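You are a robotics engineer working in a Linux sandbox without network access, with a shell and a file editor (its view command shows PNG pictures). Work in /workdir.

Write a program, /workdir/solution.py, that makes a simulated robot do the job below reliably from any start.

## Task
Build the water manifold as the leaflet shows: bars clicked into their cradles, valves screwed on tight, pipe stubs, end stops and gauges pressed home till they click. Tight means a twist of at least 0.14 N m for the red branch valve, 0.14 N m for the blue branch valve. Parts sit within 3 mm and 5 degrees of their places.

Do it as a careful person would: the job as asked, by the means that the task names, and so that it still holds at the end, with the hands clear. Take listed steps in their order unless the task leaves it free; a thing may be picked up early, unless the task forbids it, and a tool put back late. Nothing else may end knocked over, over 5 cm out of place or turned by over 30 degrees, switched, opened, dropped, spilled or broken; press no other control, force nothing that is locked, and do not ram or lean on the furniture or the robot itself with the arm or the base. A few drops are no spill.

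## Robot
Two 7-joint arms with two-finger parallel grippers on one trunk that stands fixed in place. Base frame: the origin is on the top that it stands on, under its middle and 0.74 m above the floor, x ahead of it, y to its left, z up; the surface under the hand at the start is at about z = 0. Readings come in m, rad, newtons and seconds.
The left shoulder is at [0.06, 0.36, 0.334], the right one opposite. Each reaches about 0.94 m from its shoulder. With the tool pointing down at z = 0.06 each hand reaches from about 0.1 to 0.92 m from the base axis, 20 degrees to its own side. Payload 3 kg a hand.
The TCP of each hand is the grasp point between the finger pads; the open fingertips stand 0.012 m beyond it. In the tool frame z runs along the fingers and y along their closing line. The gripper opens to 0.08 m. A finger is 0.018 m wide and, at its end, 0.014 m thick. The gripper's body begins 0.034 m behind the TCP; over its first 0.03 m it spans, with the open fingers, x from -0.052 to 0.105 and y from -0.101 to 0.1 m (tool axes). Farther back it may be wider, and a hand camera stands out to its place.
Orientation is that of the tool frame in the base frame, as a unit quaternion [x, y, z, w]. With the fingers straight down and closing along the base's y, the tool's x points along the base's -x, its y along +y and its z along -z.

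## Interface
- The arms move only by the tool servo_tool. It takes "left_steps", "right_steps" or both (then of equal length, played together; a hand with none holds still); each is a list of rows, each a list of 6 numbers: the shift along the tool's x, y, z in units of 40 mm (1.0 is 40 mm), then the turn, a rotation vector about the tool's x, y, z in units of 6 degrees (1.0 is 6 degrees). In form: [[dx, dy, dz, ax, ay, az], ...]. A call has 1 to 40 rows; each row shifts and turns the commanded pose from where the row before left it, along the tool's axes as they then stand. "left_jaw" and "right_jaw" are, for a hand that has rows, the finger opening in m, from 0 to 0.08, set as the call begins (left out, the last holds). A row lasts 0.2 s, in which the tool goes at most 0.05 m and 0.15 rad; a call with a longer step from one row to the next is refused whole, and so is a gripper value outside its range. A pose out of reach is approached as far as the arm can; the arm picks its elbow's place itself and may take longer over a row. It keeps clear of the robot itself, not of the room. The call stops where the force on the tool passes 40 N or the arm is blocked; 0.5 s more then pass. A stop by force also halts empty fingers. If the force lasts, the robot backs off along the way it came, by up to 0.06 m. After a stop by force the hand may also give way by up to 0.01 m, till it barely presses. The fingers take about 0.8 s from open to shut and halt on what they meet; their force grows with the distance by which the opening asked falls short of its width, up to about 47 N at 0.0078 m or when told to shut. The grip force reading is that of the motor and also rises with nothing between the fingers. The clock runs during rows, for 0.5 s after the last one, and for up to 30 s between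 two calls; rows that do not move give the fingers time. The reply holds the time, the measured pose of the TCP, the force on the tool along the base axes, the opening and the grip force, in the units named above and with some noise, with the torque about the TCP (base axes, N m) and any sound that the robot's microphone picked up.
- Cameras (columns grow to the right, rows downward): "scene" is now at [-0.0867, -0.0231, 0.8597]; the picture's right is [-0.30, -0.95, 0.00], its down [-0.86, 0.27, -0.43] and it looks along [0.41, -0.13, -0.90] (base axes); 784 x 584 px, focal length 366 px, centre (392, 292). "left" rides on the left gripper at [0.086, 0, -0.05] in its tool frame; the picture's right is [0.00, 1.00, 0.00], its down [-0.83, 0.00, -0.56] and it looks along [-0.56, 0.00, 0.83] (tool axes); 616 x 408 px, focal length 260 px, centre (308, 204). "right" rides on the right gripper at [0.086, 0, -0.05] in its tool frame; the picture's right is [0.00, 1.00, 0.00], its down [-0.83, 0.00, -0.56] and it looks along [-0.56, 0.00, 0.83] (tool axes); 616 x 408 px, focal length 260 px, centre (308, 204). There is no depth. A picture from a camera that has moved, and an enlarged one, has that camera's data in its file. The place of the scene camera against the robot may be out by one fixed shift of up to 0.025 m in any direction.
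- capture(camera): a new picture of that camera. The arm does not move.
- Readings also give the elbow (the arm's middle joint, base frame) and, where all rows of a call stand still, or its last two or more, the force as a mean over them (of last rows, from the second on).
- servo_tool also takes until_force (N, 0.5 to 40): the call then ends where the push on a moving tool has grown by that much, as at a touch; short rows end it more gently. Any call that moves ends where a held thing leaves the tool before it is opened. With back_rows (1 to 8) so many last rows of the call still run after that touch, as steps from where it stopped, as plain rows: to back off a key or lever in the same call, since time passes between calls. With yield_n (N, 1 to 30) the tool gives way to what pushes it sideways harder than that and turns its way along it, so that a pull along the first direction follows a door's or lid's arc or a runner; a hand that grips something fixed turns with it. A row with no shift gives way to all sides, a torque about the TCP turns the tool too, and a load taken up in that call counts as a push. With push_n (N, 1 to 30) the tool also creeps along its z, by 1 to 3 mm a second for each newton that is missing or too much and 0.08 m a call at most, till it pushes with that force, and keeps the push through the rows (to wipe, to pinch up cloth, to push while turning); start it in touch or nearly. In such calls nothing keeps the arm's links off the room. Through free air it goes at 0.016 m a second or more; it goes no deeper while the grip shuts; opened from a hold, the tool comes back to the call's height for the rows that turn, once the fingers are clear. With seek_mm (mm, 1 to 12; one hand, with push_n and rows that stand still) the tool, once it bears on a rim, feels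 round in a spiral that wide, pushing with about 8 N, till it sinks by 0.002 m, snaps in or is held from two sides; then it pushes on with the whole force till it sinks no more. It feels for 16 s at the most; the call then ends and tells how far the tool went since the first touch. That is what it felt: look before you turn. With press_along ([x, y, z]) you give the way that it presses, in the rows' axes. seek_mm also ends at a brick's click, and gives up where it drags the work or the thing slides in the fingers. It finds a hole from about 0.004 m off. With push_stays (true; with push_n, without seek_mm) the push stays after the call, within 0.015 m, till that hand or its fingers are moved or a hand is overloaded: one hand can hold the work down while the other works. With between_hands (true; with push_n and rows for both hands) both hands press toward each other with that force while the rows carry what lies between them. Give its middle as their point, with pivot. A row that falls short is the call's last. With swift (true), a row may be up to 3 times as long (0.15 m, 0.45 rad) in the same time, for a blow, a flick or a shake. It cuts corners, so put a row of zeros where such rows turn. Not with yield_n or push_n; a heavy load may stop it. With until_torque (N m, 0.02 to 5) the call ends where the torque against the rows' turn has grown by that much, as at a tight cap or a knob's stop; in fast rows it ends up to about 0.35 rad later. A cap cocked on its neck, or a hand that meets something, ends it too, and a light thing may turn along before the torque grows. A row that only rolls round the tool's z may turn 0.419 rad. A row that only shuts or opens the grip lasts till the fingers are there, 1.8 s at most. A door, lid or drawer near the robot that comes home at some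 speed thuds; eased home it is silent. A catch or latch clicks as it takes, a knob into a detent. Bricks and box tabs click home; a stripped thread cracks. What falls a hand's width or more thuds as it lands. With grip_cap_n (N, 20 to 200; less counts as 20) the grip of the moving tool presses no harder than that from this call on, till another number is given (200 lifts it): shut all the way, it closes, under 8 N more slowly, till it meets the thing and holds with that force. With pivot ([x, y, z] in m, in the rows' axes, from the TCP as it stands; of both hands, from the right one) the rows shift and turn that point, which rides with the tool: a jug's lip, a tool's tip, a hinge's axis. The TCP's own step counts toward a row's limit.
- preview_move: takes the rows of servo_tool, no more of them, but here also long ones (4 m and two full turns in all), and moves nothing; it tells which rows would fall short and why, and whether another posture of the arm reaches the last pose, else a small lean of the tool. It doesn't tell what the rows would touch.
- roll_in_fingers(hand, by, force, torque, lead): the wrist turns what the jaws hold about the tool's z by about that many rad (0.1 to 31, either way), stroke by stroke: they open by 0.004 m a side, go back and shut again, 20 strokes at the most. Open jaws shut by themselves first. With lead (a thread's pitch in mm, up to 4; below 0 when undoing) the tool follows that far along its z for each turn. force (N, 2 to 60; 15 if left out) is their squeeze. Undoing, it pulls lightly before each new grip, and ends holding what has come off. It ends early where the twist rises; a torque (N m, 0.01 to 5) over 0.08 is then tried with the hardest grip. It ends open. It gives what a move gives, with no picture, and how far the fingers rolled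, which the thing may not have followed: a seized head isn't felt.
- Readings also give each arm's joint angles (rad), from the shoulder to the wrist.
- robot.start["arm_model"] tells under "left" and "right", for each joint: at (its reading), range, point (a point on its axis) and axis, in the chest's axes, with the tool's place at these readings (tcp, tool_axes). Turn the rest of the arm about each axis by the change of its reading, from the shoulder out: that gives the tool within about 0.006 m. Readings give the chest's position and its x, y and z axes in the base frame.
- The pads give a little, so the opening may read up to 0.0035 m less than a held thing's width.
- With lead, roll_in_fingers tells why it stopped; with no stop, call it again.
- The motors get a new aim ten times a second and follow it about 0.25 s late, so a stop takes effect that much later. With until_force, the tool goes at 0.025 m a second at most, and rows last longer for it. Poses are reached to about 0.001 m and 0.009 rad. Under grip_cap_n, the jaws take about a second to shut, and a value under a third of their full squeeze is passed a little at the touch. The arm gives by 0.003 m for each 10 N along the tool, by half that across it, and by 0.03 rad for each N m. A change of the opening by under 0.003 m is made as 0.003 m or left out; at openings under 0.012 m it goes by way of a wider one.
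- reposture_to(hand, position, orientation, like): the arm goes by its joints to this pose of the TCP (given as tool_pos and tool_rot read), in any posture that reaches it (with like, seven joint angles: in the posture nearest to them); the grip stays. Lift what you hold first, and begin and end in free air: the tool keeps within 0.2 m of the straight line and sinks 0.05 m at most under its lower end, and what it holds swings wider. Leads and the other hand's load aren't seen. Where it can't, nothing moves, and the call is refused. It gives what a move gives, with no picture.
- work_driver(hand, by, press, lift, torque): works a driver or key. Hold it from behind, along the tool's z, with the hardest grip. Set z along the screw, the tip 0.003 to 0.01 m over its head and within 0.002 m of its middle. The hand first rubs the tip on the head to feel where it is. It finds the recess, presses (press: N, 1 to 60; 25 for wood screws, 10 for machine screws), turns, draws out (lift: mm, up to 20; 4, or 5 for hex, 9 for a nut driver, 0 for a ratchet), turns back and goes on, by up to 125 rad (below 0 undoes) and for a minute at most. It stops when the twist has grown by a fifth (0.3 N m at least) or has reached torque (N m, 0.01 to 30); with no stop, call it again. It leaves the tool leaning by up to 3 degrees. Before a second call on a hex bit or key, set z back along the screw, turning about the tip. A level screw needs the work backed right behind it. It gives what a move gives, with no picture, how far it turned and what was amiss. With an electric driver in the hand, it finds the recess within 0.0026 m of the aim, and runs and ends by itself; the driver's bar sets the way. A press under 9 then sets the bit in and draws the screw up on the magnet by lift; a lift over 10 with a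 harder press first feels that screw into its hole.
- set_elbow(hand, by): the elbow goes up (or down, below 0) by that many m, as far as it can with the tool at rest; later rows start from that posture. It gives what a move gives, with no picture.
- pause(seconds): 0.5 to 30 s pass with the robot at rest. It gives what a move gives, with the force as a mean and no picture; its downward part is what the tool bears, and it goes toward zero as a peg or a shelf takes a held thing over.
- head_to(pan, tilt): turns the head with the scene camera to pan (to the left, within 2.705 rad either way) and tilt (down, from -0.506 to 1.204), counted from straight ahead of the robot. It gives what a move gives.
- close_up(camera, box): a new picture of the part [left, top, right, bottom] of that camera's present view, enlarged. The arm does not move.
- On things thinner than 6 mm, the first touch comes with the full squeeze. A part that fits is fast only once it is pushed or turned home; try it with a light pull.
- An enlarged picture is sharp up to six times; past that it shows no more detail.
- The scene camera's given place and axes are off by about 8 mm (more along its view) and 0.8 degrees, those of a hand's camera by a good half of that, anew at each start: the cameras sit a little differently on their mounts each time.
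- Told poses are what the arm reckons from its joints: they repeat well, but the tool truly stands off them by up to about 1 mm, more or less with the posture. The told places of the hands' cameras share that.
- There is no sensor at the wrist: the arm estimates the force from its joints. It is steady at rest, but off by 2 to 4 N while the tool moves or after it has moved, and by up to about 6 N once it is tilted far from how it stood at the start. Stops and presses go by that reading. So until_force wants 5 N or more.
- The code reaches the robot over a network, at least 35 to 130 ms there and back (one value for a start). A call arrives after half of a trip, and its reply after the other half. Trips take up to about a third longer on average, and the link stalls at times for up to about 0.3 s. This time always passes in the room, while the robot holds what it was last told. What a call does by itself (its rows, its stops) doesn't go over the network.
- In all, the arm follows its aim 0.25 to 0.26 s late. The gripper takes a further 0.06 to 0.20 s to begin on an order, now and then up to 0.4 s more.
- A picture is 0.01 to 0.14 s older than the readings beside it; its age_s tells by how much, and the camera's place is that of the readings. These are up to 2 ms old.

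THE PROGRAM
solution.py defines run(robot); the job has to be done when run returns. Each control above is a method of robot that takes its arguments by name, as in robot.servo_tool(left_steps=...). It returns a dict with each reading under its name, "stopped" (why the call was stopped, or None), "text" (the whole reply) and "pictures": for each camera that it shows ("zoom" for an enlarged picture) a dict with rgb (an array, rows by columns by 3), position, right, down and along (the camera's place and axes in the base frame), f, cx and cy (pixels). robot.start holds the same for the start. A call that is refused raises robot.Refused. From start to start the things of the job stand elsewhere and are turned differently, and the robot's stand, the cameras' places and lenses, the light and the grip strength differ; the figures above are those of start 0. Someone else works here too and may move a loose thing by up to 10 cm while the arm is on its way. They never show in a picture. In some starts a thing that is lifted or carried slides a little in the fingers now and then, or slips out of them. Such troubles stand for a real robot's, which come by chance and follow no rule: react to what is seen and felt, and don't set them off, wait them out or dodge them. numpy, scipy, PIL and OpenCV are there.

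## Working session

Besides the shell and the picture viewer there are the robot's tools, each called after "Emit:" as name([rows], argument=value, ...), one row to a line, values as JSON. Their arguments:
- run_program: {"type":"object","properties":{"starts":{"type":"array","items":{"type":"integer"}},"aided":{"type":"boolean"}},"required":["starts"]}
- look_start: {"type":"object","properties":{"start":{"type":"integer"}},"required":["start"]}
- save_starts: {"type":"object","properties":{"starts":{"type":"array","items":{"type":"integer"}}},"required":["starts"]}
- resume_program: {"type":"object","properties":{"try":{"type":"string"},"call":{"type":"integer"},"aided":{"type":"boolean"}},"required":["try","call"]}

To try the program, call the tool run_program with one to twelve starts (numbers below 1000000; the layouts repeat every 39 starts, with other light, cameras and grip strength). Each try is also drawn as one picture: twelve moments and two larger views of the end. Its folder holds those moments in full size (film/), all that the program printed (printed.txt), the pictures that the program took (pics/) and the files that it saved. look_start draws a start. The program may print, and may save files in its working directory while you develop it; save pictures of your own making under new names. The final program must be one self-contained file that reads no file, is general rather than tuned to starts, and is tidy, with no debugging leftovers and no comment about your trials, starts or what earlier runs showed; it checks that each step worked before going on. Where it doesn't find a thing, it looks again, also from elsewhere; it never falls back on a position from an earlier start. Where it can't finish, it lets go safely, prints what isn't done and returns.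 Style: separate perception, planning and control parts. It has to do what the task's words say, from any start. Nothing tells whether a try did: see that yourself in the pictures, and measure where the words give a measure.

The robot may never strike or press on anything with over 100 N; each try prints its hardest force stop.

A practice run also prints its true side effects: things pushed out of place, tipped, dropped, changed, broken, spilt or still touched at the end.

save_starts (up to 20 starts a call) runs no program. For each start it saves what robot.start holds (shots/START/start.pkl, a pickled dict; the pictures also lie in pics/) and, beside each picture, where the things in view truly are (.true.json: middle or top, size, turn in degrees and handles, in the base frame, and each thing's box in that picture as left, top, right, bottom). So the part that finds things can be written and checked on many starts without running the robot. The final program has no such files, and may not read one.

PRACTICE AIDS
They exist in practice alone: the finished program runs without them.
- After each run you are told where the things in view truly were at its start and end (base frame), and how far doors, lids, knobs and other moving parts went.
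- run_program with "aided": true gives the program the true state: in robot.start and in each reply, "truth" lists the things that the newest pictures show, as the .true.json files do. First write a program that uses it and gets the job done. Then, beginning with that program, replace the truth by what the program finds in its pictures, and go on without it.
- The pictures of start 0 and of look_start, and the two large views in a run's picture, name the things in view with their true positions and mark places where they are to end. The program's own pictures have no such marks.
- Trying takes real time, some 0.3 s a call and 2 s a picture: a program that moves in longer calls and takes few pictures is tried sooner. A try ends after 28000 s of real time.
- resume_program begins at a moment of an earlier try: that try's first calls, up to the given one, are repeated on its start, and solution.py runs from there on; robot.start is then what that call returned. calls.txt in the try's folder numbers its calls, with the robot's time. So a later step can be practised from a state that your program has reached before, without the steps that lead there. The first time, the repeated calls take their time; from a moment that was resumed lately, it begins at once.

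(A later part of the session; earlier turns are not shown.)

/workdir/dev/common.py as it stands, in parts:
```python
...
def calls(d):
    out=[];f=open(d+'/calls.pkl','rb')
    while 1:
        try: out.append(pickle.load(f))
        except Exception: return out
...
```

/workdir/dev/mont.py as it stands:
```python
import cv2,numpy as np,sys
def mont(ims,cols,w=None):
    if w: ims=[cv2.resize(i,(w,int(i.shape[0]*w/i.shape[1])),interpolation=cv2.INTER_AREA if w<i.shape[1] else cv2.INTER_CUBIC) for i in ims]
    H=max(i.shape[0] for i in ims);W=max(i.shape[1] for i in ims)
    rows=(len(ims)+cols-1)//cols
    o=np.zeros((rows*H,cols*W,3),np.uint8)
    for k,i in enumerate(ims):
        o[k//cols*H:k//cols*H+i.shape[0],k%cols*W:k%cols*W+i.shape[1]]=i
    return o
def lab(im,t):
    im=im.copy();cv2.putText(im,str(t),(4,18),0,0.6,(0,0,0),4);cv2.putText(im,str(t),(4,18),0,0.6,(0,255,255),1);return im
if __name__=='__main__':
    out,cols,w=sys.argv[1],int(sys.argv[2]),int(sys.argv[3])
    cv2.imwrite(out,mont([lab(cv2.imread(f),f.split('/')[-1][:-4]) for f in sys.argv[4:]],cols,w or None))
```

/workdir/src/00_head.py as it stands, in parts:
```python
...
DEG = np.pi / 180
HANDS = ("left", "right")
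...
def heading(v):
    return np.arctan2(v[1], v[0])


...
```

```bash
cd /workdir && cat > dev/t_sq.py <<'EOF'
from common import *
import re
for d in sorted(glob.glob('runs/%s_start*'%sys.argv[1])):
    C=calls(d);out=[]
    for l in open(d+'/log.txt'):
        m=re.match(r'\s*[\d.]+ #(\d+)   valve [\d.]+ \[.*, ([-\d.]+)\] \[.*, ([-\d.]+)\]',l)
        if not m: continue
        n,y=int(m[1]),float(m[3])
        seq=[c for c in C if n<c[0]<n+12]
        for i,c in enumerate(seq[:-1]):
            h=[h for h in HANDS if c[2].get(h+'_jaw')==0.0]
            if h:
                h=h[0];hd=heading(Rotation.from_quat(c[3][h+'_tool_rot']).as_matrix()[:,0])/DEG
                out.append('%.0f:%+.0f w%.1f>%.1f'%(y,(hd-y+30)%60-30,c[3][h+'_gripper_width']*1e3,seq[i+1][3][h+'_gripper_width']*1e3));break
    print(d[9:],' | '.join(out))
EOF
python3 dev/t_sq.py 034 | cut -c1-420; python3 dev/t_sq.py 033 | cut -c1-200
```

```text
start21 32:-0 w24.6>22.9 | -23:-0 w24.0>23.8 | -5:+0 w23.7>23.7 | -6:+0 w23.0>22.9 | -9:+0 w23.4>23.4 | -102:+0 w23.8>24.0 | -6:+0 w22.9>22.9 | -7:+0 w22.9>24.5 | -23:-0 w23.8>23.8 | -27:+0 w23.7>23.7
start23 40:-0 w23.9>24.8 | -14:+0 w24.8>22.9 | -22:-0 w24.8>22.9 | -22:+0 w24.8>24.8 | -23:+0 w24.4>24.4 | -23:+0 w24.4>24.4 | -23:-0 w24.4>24.4 | -127:+0 w24.8>23.3 | -22:+0 w24.8>24.8 | -0:+0 w24.8>24.8 | -13:+0 w24.4>24.4 | 31:+0 w24.1>24.8 | -19:-0 w24.8>24.8 | 1:-0 w24.8>24.8 | 30:-0 w23.7>23.7
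start24 
start25 48:+0 w23.7>22.9 | 8:+0 w24.7>23.7 | -24:-0 w24.7>22.9 | -23:+0 w24.2>24.2 | -33:-0 w24.4>24.4 | -33:+0 w24.4>24.4 | -32:+0 w24.2>24.2 | -116:+0 w24.7>24.7 | 3:-0 w24.7>24.7 | 0:-0 w24.7>24.7 | -0:+0 w24.2>24.2 | 37:-0 w23.9>24.7 | -16:+0 w24.7>24.7 | 0:+0 w24.7>24.7 | 37:+0 w23.4>23.4
start27 43:+0 w24.1>24.1 | -19:+0 w23.7>24.8 | -19:-0 w22.9>22.9 | 7:-0 w23.7>23.7 | -7:-0 w23.7>23.7 | -99:-0 w24.8>23.7 | -22:+0 w24.8>24.8 | -0:-0 w24.8>24.8 | -13:+0 w24.4>24.4 | 32:+0 w24.1>24.8 | -18:+0 w24.8>24.8 | -0:+0 w24.8>24.8 | 31:-0 w23.7>23.7
start28 40:+0 w24.0>24.0 | -7:+0 w24.0>24.6 | -22:+0 w23.0>23.0 | 7:+0 w23.0>23.0 | -2:+0 w23.4>23.4 | -91:+0 w24.6>23.7 | -22:+0 w24.6>23.0 | -22:+0 w24.6>24.6 | -0:+0 w24.6>24.6 | -0:+0 w24.3>24.3 | 29:+0 w24.0>24.6 | -20:+0 w24.6>24.6 | 0:-0 w24.6>24.6 | 28:-0 w23.7>23.7
start29 46:+0 w23.8>24.2 | -6:-0 w23.7>24.6 | -23:-0 w23.4>24.7 | -19:+0 w23.0>23.0 | -28:-0 w23.3>23.3 | -100:+0 w24.7>22.9 | -21:-0 w24.7>24.7 | 1:+0 w24.7>24.7 | -16:+0 w24.3>24.3 | 27:+0 w24.1>24.7 | -17:+0 w24.7>24.7 | 0:-0 w24.7>24.7 | 27:+0 w23.7>23.7
start34 40:+0 w24.7>24.7 | -0:+0 w23.8>23.8 | -0:+0 w23.5>23.5 | -0:+0 w23.5>23.5 | -0:+0 w23.5>23.5 | -96:-0 w23.6>24.3 | -9:-0 w24.0>24.0 | -1:+0 w23.8>23.8 | -8:-0 w23.6>23.6 | 20:-0 w24.0>24.0 | -8:+0 w24.0>23.0 | -9:+0 w24.0>23.0 | -8:+0 w24.0>24.0 | 20:+0 w23.6>23.6
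start35 46:+0 w24.1>24.1 | -12:-0 w24.1>24.4 | -23:+0 w22.9>22.9 | 8:+0 w24.1>24.1 | -10:-0 w23.3>23.3 | -96:+0 w24.8>22.9 | -22:-0 w24.8>24.8 | 1:-0 w24.8>24.8 | -14:+0 w24.4>24.4 | 28:+0 w23.7>24.8 | -14:-0 w24.8>24.8 | -1:+0 w24.8>24.8 | 31:-0 w23.7>23.7
start7 51:-0 w23.0>24.5 | -28:+0 w23.8>24.7 | -21:-0 w23.0>23.0 | 8:-0 w23.0>23.0 | -1:-0 w23.4>23.4 | 2:-0 w23.4>23.4 | 6:+0 w23.4>23.4 | -102:+0 w24.7>23.8 | -22:+0 w24.7>23.0 | -22:-0 w24.7>24.7 | -0:-0 w24.7>24.7 | -15:-0 w24.3>24.3 | 26:-0 w23.9>24.7 | -18:-0 w24.7>24.7 | -0:+0 w24.7>24.7 | 26:-0 w23.6>23.6
start0 2:+0 w24.6>24.6 | 0:+0 w24.6>24.6 | 10:+0 w24.6>24.6 | -0:+0 w24.6>24.6 | -3:+0 w24.6>24.6 | 2:+0 w23.8>23.0
start1 2:+0 w23.8>23.8 | 2:+0 w24.8>24.8 | -0:+0 w24.8>24.8
start10 -5:+0 w23.8>23.8 | 2:+0 w24.6>24.6 | -18:-0 w24.6>24.6
start13 5:-0 w23.8>23.8 | 7:+0 w24.7>24.7 | 1:+0 w24.7>24.7
start15 -3:+0 w24.8>24.8 | -2:+0 w24.8>24.8 | 1:+0 w24.8>24.8
start17 -3:-0 w24.6>24.6 | 0:+0 w24.6>24.6 | 2:+0 w24.6>24.6
start18 -2:-0 w23.8>23.5 | 10:-0 w24.6>24.6 | 3:-0 w24.6>24.6
start2 2:+0 w24.8>24.8 | -3:-0 w24.8>24.8 | 3:+0 w23.8>23.8
start20 -3:+0 w24.6>24.6 | -1:+0 w24.6>24.6 | 0:+0 w24.6>24.6
start21 2:-0 w23.7>22.9 | 0:+0 w23.8>23.7 | -1:+0 w23.8>23.8 | 2:+0 w23.8>23.8 | -1:+0 w23.8>22.9 | 3:-0 w24.0>24.0
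start22 -1:+0 w24.0>24.0 | 7:+0 w24.7>24.7 | 2:+0 w24.7>24.7
start6 6:-0 w24.7>24.7 | 5:+0 w24.7>24.7 | 3:+0 w23.9>23.0
```

```bash
cd /workdir; ls; wc -l src/*.py
```

```text
dev
pics
runs
shots
solution.py
src
start0
v
   124 src/00_head.py
    82 src/10_solids.py
   159 src/12_parts.py
   120 src/20_view.py
   201 src/24_fit.py
   257 src/26_find.py
    97 src/30_scene.py
   142 src/40_kin.py
   178 src/42_room.py
    66 src/44_station.py
   114 src/46_grasp.py
   321 src/48_plan.py
   166 src/60_body.py
   138 src/62_pilot.py
   364 src/70_skills.py
   157 src/80_job.py
  2686 total
```

```bash
cd /workdir; cat src/70_skills.py
```

```text
# ======================================================================================
# Control: handling the parts
# ======================================================================================

THREAD_TURNS, THREAD_PITCH = 3, 1.5 * MM
TOUCH = 6  # N, a force that is surely more than the reading's error
WEIGHTS = {"bar": 5.5, "valve": 2.0}  # N; the other parts weigh next to nothing
SUNK = {"bar": 12 * MM, "valve": 8.3 * MM}  # a part that is past the rim stands less than this above its place


class Astray(Setback):
    """A part is not where it was put."""

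    def __init__(self, part):
        super().__init__(f"the {part} is not where it was put")
        self.part = part


class Fitter:
    """Takes parts, sets them down, puts them on and presses them home."""

    def __init__(self, pilot, planner):
        self.pilot, self.planner = pilot, planner
        self.body, self.scene = pilot.body, pilot.scene
        self.move = self.hold = None  # the move whose part is in a hand, and how it sits there

    # --- Taking and leaving -----------------------------------------------------------

    def approach(self, move):
        """Goes over a part and looks; gives the tool pose to take it in, or None if things have changed."""
        hand, thing, planned = move.hand, move.thing, move.thing.pose
        self.body.set_jaws(hand, move.grasp.opening)
        self.pilot.go(move.pick)
        views = self.pilot.look(hand)
        self.scene.update(views, thing.middle, 0.1)
        if thing in self.scene.loose and not self.scene.confirm(thing, views):
            self.scene.loose.remove(thing)
        tool = thing.pose @ inverse(planned) @ move.grasp.tool
        distance, angle = gap(tool, move.grasp.tool)
        if thing in self.scene.loose and distance < 8 * MM and angle < 10 * DEG and np.isfinite(
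                crowding(self.pilot.room(hand), tool[None], Load(move.grasp.opening), PICK_LIFT, 0.7 * MM)[0]):
            return tool
        return None

    def lower(self, hand, tool, force=9):
        """Brings the tool gently to a pose; gives how far above it a touch stopped it."""
        stopped = self.body.glide(hand, tool, until_force=force)
        if stopped and self.body.tool(hand)[2, 3] - tool[2, 3] > 2 * MM:
            before = self.body.force(hand)[2]
            self.body.stay(hand, 2)
            if max(before, self.body.force(hand)[2]) < 3:
                stopped = self.body.glide(hand, tool, until_force=force)
        return max(self.body.tool(hand)[2, 3] - tool[2, 3], 0.0) if stopped else 0.0

    def lift(self, hand, height):
        return self.body.glide(hand, raised(self.body.aims[hand], height), step=0.012)

    def take(self, move, tool):
        body, hand = self.body, move.hand
        body.glide(hand, raised(tool, PICK_LIFT), still=1)
        if self.lower(hand, raised(tool, 1 * MM)) > 2 * MM:
            raise Setback(f"something is in the way to the {move.thing}")
        body.settle(hand, tool)
        off = (inverse(body.tool(hand)) @ tool)[:3, 3] * (1 - EY)
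        body.stay(hand, jaw=0.0)
        if abs(body.width(hand) + 1 * MM - move.grasp.width) > 4.5 * MM:
            body.stay(hand, jaw=move.grasp.opening)
            raise Setback(f"the fingers missed the {move.thing}")
        self.scene.loose.remove(move.thing)
        self.move, self.hold = move, shift(*off) @ move.grasp.hold
        if move.way != "slide":
            self.lift(hand, PICK_LIFT)
        self.check_grip()
        if move.way != "slide" and move.thing.kind == "bar":
            self.study_hold()

    def check_grip(self):
        if self.body.width(self.move.hand) < self.move.grasp.width - 9 * MM:
            raise Setback(f"the {self.move.thing} slipped out of the fingers")

    def held(self):
        return Thing(self.move.thing.kind, self.move.thing.colour, self.body.tool(self.move.hand) @ self.hold)

    def bring(self, station):
        self.pilot.go(station, Load(self.body.width(station.hand), self.move.thing, self.hold))
        self.check_grip()

    def study_hold(self):
        """Sees how the part sits in the fingers; gives the views."""
        hand = self.move.hand
        views = self.pilot.look(hand, close=True)
        self.check_grip()
        part = self.held()
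        if fit_in_hand(part, self.body.tool(hand), self.body.width(hand), views, self.scene.things) > 0.2:
            self.hold = inverse(self.body.tool(hand)) @ part.pose
        return views

    def release(self, lift):
        """Opens the fingers and raises the hand; gives the pose that the part was left in."""
        move, pose = self.move, self.held().pose
        self.body.stay(move.hand, jaw=move.grasp.opening)
        self.move = None
        self.lift(move.hand, lift)
        return pose

    def set_down(self, station, target):
        """Leaves the held part in a pose on the bench."""
        move, hand = self.move, self.move.hand
        self.bring(station)
        self.scene.update(self.study_hold(), target[:3, 3], 0.1, [self.held()])
        floor = carry(target, move.thing.shape.corners)[:, 2].min()
        for tool in [*between(station.tool, target @ inverse(self.hold), 3)[::-1], station.tool]:
            tool = raised(tool, floor - 0.5 * MM - carry(tool @ self.hold, move.thing.shape.corners)[:, 2].min())
            fall = 1 * MM - carry(tool, Load(move.grasp.opening).shape.corners)[:, 2].min()
            if fall <= 0:
                break
        tool = raised(tool, max(fall, 0))
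        self.body.glide(hand, raised(tool, station.lift), still=1)
        zero = self.body.force(hand)
        short = self.lower(hand, tool)
        self.check_grip()
        if short > 10 * MM and not (move.thing.racked and self.seek(hand, tool) < 10 * MM):
            raise Setback(f"something is where the {move.thing} was to go")
        self.bear(hand, zero, 1)
        self.leave(station.lift)

    def leave(self, lift):
        """Lets go of a part on the bench, and looks how it came to rest."""
        thing, hand = self.move.thing, self.move.hand
        thing.pose = self.release(lift)
        thing.pose = at_rest(thing.kind, thing.pose, BOARD_TOP * self.scene.on_board(thing))
        self.scene.loose.append(thing)
        if not self.scene.confirm(thing, self.pilot.look(hand)):
            self.scene.loose.remove(thing)
            self.pilot.look_over(thing.middle)

    def slide(self, move):
        stopped = self.body.glide(move.hand, raised(move.target @ inverse(self.hold), 0.5 * MM), step=0.008, turn=0.05,
                                  until_force=20)
        self.leave(move.drop.lift)
        if stopped:
            raise Setback(f"the {move.thing} would not slide")

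    # --- Putting on -------------------------------------------------------------------

    def aim(self, place):
        """Looks at the held part and at what it goes on; gives the tool pose that has the part home."""
        views, nominal = self.study_hold(), place.base.part if place.base else self.scene.board
        base = Thing(nominal.kind, nominal.colour, nominal.pose)
        turn = 0.0 if base.kind in ROUND else 0.1 if base.kind == "valve" else 0.004
        others = without(self.scene.things, nominal) + [self.held()]
        if fit(base, views, others, frame(p=base.middle), (1.5 * MM, 1.5 * MM, 0, 0, 0, turn)) < 0.15:
            base.pose = nominal.pose
            score, _, shown = agreement(base, views, others)
            if place.base and self.body.pops and score < -0.3 and shown > 0.2:
                raise Astray(nominal)
        moved = base.pose @ inverse(nominal.pose) if base.kind != "valve" else frame(p=base.pose[:3, 3] - nominal.pose[:3, 3])
        return moved @ self.move.target @ inverse(self.hold)

    def seek(self, hand, home):
        """Feels round for the hole; gives how far above home the tool then is."""
        tool = self.body.tool(hand)
        self.body.stay(hand, 3, push_n=10, seek_mm=5, press_along=(-tool[2, :3]).tolist())
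        return self.body.tool(hand)[2, 3] - home[2, 3]

    def feel_down(self, hand, zero, floor, least):
        """Lowers the tool till it bears on something or is this far over a floor; gives how far over it is.

        It gives way sideways, and takes shorter steps near the floor.
        """
        body = self.body
        for _ in range(20):
            excess, height = body.force(hand) - zero, body.tool(hand)[2, 3] - floor
            sideways = GIVE[:2] * excess[:2] * (np.linalg.norm(excess[:2]) > 4)
            if height < least or excess[2] > TOUCH or body.nudge(hand, (*sideways, -3 * MM if height > 5 * MM else -1.2 * MM)):
                break
        return body.tool(hand)[2, 3] - floor

    def put_on(self, place, aside):
        """Lowers the held part into its place, shifted along its x.

        Gives the force reading of no touch, the tool's height when the part is home, and toward which
        side along its x the part first bore on something.
        """
        body, hand, depth = self.body, self.move.hand, DEPTHS[place.part.kind]
        along = place.part.pose[:3, 0]
        for height in (18 * MM, 5 * MM):
            home = shift(*aside * along) @ self.aim(place)
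            if gap(home, self.move.drop.tool)[1] > 20 * DEG:
                raise Setback(f"the {place.part} has turned in the fingers")
            body.glide(hand, raised(home, depth + height), step=0.008, still=2, until_force=12)
        body.settle(hand, raised(home, depth + 5 * MM))
        body.nudge(hand, -2 * MM * EZ)
        zero, level = body.force(hand), body.moment(hand)
        self.feel_down(hand, zero, home[2, 3], 8 * MM)
        side = np.sign(np.cross(EZ, body.moment(hand) - level) @ along)
        if self.feel_down(hand, zero, home[2, 3], -3 * MM) > SUNK.get(place.part.kind, 10 * MM):
            self.seek(hand, home)
        self.check_grip()
        return zero, home[2, 3], side

    def bear(self, hand, zero, wanted, clicks=np.inf):
        """Makes the hand press down with a force, giving way sideways, unless so many clicks are in before."""
        for _ in range(5):
            excess = self.body.force(hand) - zero - wanted * EZ
            settled = abs(excess[2]) < 2 and np.linalg.norm(excess[:2]) < 4
            if settled or self.body.clicks >= clicks or self.body.nudge(hand, GIVE * excess):
                break

    def press(self, hand, zero, clicks, most=34):
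        """Presses down harder and harder till so many clicks are in, and tells whether they are."""
        for wanted in np.linspace(12, most - zero[2], 6):
            self.bear(hand, zero, wanted, clicks)
        return self.body.clicks >= clicks

    def seat(self, place, zero, floor):
        """Tells whether the held part has gone in, and presses it on; a bar would spring out again if clicked in the hand."""
        hand, kind = self.move.hand, place.part.kind
        if self.body.tool(hand)[2, 3] > floor + (3.5 * MM if kind == "bar" else SUNK.get(kind, 10 * MM)):
            return False
        if kind != "bar":
            self.press(hand, zero, place.clicks)
        return True

    def mount(self, place):
        """Puts the held part on and lets go. A bar that lands on a cradle's end is tried again farther along."""
        body, hand, kind, lift = self.body, self.move.hand, place.part.kind, self.move.drop.lift
        place.clicks, away = body.clicks + (kind != "valve"), 0.0
        self.bring(self.move.drop)
        for aside in np.array([0, 2.5, -2.5, 5, -5] if kind == "bar" else [0, 0, 0]) * MM:
            zero, floor, side = self.put_on(place, away * aside)
            if self.seat(place, zero, floor):
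                self.bear(hand, zero, WEIGHTS.get(kind, 0) + 4)
                self.scene.mounted.append(place.part)
                self.release(lift)
                return
            away = away or -side
            self.lift(hand, floor + DEPTHS[kind] + 15 * MM - body.aims[hand][2, 3])
        raise Setback(f"the {place.part} does not go in")

    def press_home(self, part, clicks):
        """Presses on a mounted part with the shut fingers till so many clicks are in."""
        body, station = self.body, self.planner.pressing_station(part)
        if station is None:
            raise OutOfReach(f"no hand gets over the {part}")
        hand = station.hand
        self.go(station, 0.0)
        self.lower(hand, raised(station.tool, 12 * MM))
        body.nudge(hand, -2 * MM * EZ)
        zero = body.force(hand)
        there = self.feel_down(hand, zero, station.tool[2, 3], -6 * MM) > -5 * MM
        if there and not self.press(hand, zero, clicks, 37):
            body.nudge(hand, -3 * MM * EZ)
        self.lift(hand, station.hover[2, 3] - body.aims[hand][2, 3])
        if not there:
            raise Astray(part)

    def go(self, station, opening):
        """Takes an empty hand to a station, which is shunned from then on if that fails."""
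        self.planner.shunned.append(station)
        self.body.set_jaws(station.hand, opening)
        self.pilot.go(station)
        self.planner.shunned.pop()


class Screwer:
    """Screws a valve down, stroke by stroke, by the flats of its neck.

    A tight valve forces the jaws apart as they turn on. That is felt, and it keeps the twist within bounds.
    The thread has whole turns, so the lever ends up the way it stood when the thread was started.
    """
    HEIGHT, OPENING = VALVE_TOP + 4 * MM, 36 * MM
    SQUEEZE, LEAN = 28, 1.5 * MM  # N in the grip; how far the hand is pushed down against the arm's give
    FLATS, LEG = 60 * DEG, 20 * DEG
    RISE = 4.5 * MM  # lifts a valve off its thread, not off its stud

    def __init__(self, fitter, place):
        self.fitter, self.body, self.place, self.valve = fitter, fitter.body, place, place.part
        found = fitter.planner.turning_station(carry(self.valve.pose, self.HEIGHT * EZ), self.OPENING)
        if found is None:
            raise OutOfReach(f"no hand has room to turn the {self.valve}")
        self.station, self.back, self.on = found
        self.hand, self.angle = self.station.hand, 0.0

    def roll(self, angle, offset=None):
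        self.angle += angle
        return self.body.roll(self.hand, angle, offset)

    def study(self):
        """The valve on its stud as the hand above sees it from two sides, and how well that fits."""
        views, rated, valve = [], [], self.valve
        for angle in (min(self.back + np.pi, self.on), self.back):
            self.roll(angle - self.angle)
            views += self.fitter.pilot.look(self.hand, close=True)[1:]
        others = without(self.fitter.scene.things, valve)
        for yaw in ALL_ROUND[::2]:
            seen = Thing(valve.kind, valve.colour, valve.pose @ shift(z=2 * MM) @ spin(EZ, yaw))
            rated.append((agreement(seen, views, others)[0], seen))
        seen = max(rated, key=lambda r: r[0])[1]
        fit(seen, views, others, seen.pose, (1 * MM, 1 * MM, 3 * MM, 0, 0, 0.3))
        return seen, agreement(seen, views, others)[0]

    def come_down(self, seen, angle):
        """Lowers the open jaws round the neck, square to the first pair of flats from a roll angle on."""
        body, hand = self.body, self.hand
        square = heading(body.aims[hand][:3, 0]) - heading(seen.pose[:3, 0])
        self.roll(angle - self.angle + (square + self.angle - angle) % self.FLATS)
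        tool = frame(pointing_down(heading(-body.aims[hand][:3, 0])), (*seen.pose[:2, 3], self.station.tool[2, 3]))
        if self.fitter.lower(hand, tool) > 2 * MM:
            raise Setback(f"something is in the way to the {self.valve}")
        body.settle(hand, tool)

    def restart_thread(self, seen, turn):
        """Backs the valve off the start of its thread, and sets it on again turned clockwise by an angle."""
        body, hand = self.body, self.hand
        self.come_down(seen, min(self.back + max(self.LEG, -turn), self.on - self.FLATS))
        goal, free = np.clip(self.angle + turn, self.back, self.on), body.tool(hand)[:3, 3]
        body.stay(hand, jaw=0.0, grip_cap_n=self.SQUEEZE)
        self.roll(-self.LEG, (body.tool(hand)[:3, 3] - free) * (1, 1, 0))
        body.nudge(hand, self.RISE * EZ)
        self.roll(goal - self.angle, np.zeros(3))
        body.nudge(hand, -self.RISE * EZ)
        body.stay(hand, jaw=self.OPENING, grip_cap_n=200)
        self.fitter.lift(hand, self.station.lift)

    def stroke(self):
        """Grips the valve and turns it, following it down and sideways; gives the angle, and whether it's tight."""
        body, hand, start, widths, tight = self.body, self.hand, self.angle, [], False
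        free, sinks = body.tool(hand)[:3, 3], THREAD_PITCH * self.LEG / (2 * np.pi)
        body.stay(hand, jaw=0.0, grip_cap_n=self.SQUEEZE)
        body.nudge(hand, -self.LEAN * EZ)
        while self.angle + self.LEG <= self.on and not tight:
            widths.append(body.width(hand))
            pulled = (body.tool(hand)[:3, 3] - free) * (1, 1, 0)
            free = free + pulled
            if self.roll(self.LEG, pulled - sinks * EZ):
                break
            tight = body.width(hand) > min(widths) + 0.5 * MM
        body.stay(hand, jaw=self.OPENING, grip_cap_n=200)
        body.nudge(hand, (self.LEAN + len(widths) * sinks) * EZ)
        return self.angle - start, tight

    def screw(self):
        """Sets the lever the way the leaflet shows it, and turns the valve down its thread and tight."""
        place, turned, tight = self.place, 0.0, False
        self.fitter.go(self.station, self.OPENING)
        for tries_left in (3, 2, 1, 0):
            seen, score = self.study()
            if score < 0.15 and not place.turns:
                raise Astray(self.valve)
            turn = wrap(heading(seen.pose[:3, 0]) - heading(self.valve.pose[:3, 0]))
            if place.turns or abs(turn) < 3 * DEG or not tries_left:
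                break
            self.restart_thread(seen, turn)
        self.come_down(seen, self.back)
        while turned < 2 * np.pi * (THREAD_TURNS + 1) and not tight:
            self.roll(-((self.angle - self.back) // self.FLATS) * self.FLATS)
            angle, tight = self.stroke()
            turned += angle
        self.fitter.lift(self.hand, self.station.lift)
        place.turns += turned / (2 * np.pi)
        place.tight = tight and place.turns > THREAD_TURNS - 0.5
```

```bash
cd /workdir; cat src/80_job.py
```

```text
# ======================================================================================
# The job
# ======================================================================================

class Job:
    """Works through the leaflet, and deals with what goes wrong on the way."""

    def __init__(self, robot):
        self.body = Body(robot)
        self.pilot = Pilot(self.body)
        self.scene = self.pilot.scene
        self.planner = Planner(self.body.arms, self.scene, self.body.posture)
        self.fitter = Fitter(self.pilot, self.planner)
        self.places = []

    def carry_out(self, move, place=None):
        """Makes a move, unless the look before it shows that it has to be planned anew."""
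        fitter = self.fitter
        try:
            tool = fitter.approach(move)
            if tool is None:
                if move.thing not in self.scene.loose and self.scene.missing():
                    self.planner.shunned.append(move.pick)
                    self.pilot.look_over(move.thing.middle)
                return
            fitter.take(move, tool)
            if move.way == "mount":
                fitter.mount(place)
            elif move.way == "slide":
                fitter.slide(move)
            else:
                fitter.set_down(move.drop, move.target)
        except Setback as setback:
            self.planner.shunned += [move.drop if fitter.move else move.pick] * (1 + isinstance(setback, OutOfReach))
            self.recover(move.hand, setback)

    def recover(self, hand, setback):
        """Puts back what a hand still holds, gets it clear, and looks how things stand."""
        fitter, where = self.fitter, self.body.tool(hand)[:3, 3]
        if where[2] < 0.25:
            fitter.lift(hand, 0.04)
        if fitter.move and self.body.width(hand) > 5 * MM:
            where = fitter.move.thing.middle
            try:
                fitter.set_down(fitter.move.pick, fitter.move.thing.pose)
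            except Setback as new_setback:
                setback = new_setback
                self.let_go()
        fitter.move = None
        if isinstance(setback, Astray):
            where = setback.part.middle
            self.undo(next(place for place in self.places if place.part is setback.part))
        if self.scene.missing() or not isinstance(setback, OutOfReach):
            self.pilot.look_over(where)

    def undo(self, place):
        """Counts a mounted part among the loose ones again."""
        self.scene.mounted.remove(place.part)
        self.scene.loose.append(Thing(place.part.kind, place.part.colour, place.part.pose))
        place.turns, place.tight, place.done = 0.0, False, False

    def let_go(self):
        """Lowers a held part onto whatever is under it, and opens the fingers."""
        fitter = self.fitter
        if fitter.move:
            hand = fitter.move.hand
            tool = self.body.tool(hand)
            if self.body.width(hand) > 5 * MM:
                fitter.lower(hand, raised(tool, -fitter.held().points[:, 2].min()))
            fitter.release(0.08)

    def fetch(self, place):
        """Gets a part to its place."""
        offsets = iter([(0, 0), (0.06, 0.06), (-0.04, -0.06)])
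        for _ in range(14):
            if place.part in self.scene.mounted or (place.base and not place.base.done):
                return
            move = self.planner.next_move(place)
            if move:
                self.carry_out(move, place)
            elif (offset := next(offsets, None)) is not None:
                self.pilot.look_everywhere(offset)
            else:
                return

    def attempt(self, skill, *arguments):
        try:
            skill(*arguments)
        except Setback as setback:
            self.recover(min(HANDS, key=lambda h: self.body.tool(h)[2, 3]), setback)

    def screw(self, place):
        Screwer(self.fitter, place).screw()

    def press(self, part, clicks):
        """Presses on a mounted part if a click is wanting."""
        if part in self.scene.mounted and self.body.clicks < clicks:
            self.attempt(self.fitter.press_home, part, clicks)

    def fasten(self, place):
        """Presses a mounted part till it clicks, or screws it tight; one that stays loose is to be put on anew.

        Where something has been heard to spring out, the bar is pressed again as well.
        """
        is_valve = place.part.kind == "valve"
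        for _ in range(3):
            if place.part in self.scene.mounted and not is_valve:
                self.press(place.part, place.clicks)
            if place.part in self.scene.mounted and place.base and self.body.pops:
                self.press(place.bar, place.clicks)
            if place.part in self.scene.mounted and is_valve and not place.tight and place.turns < THREAD_TURNS + 1:
                self.attempt(self.screw, place)
        if place.part in self.scene.mounted:
            place.done = place.tight if is_valve else self.body.clicks >= place.clicks
            if not place.done:
                self.undo(place)

    def clicks_due(self):
        return sum(place.done and place.part.kind != "valve" for place in self.places)

    def work(self):
        self.pilot.survey()
        self.places = leaflet_steps(self.scene.board)
        for thing in list(self.planner.hemmed_in(self.places)):
            move = thing in self.scene.loose and self.planner.plan(thing, None, without(self.scene.things, thing), 1)
            if move:
                self.carry_out(move)
        for place in self.places * 2:
            for _ in range(2):
                if not place.done and (place.base is None or place.base.done):
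                    self.fetch(place)
                    self.fasten(place)
        for place in self.places:
            if place.done and place.part.kind in ("bar", "end stop", "gauge"):
                self.press(place.part, self.clicks_due())

    def finish(self):
        """Gets the hands clear, and tells what is left undone."""
        self.let_go()
        for hand in HANDS:
            try:
                self.pilot.park(hand)
            except Setback:
                self.fitter.lift(hand, 0.1)
        undone = [str(place.part) for place in self.places if not place.done]
        print("Not done: " + ", ".join(undone) if undone or not self.places else "The manifold is built.")


def run(robot):
    job = Job(robot)
    try:
        job.work()
    except (Setback, robot.Refused) as trouble:
        print(f"The work had to stop: {trouble}")
    job.finish()
```

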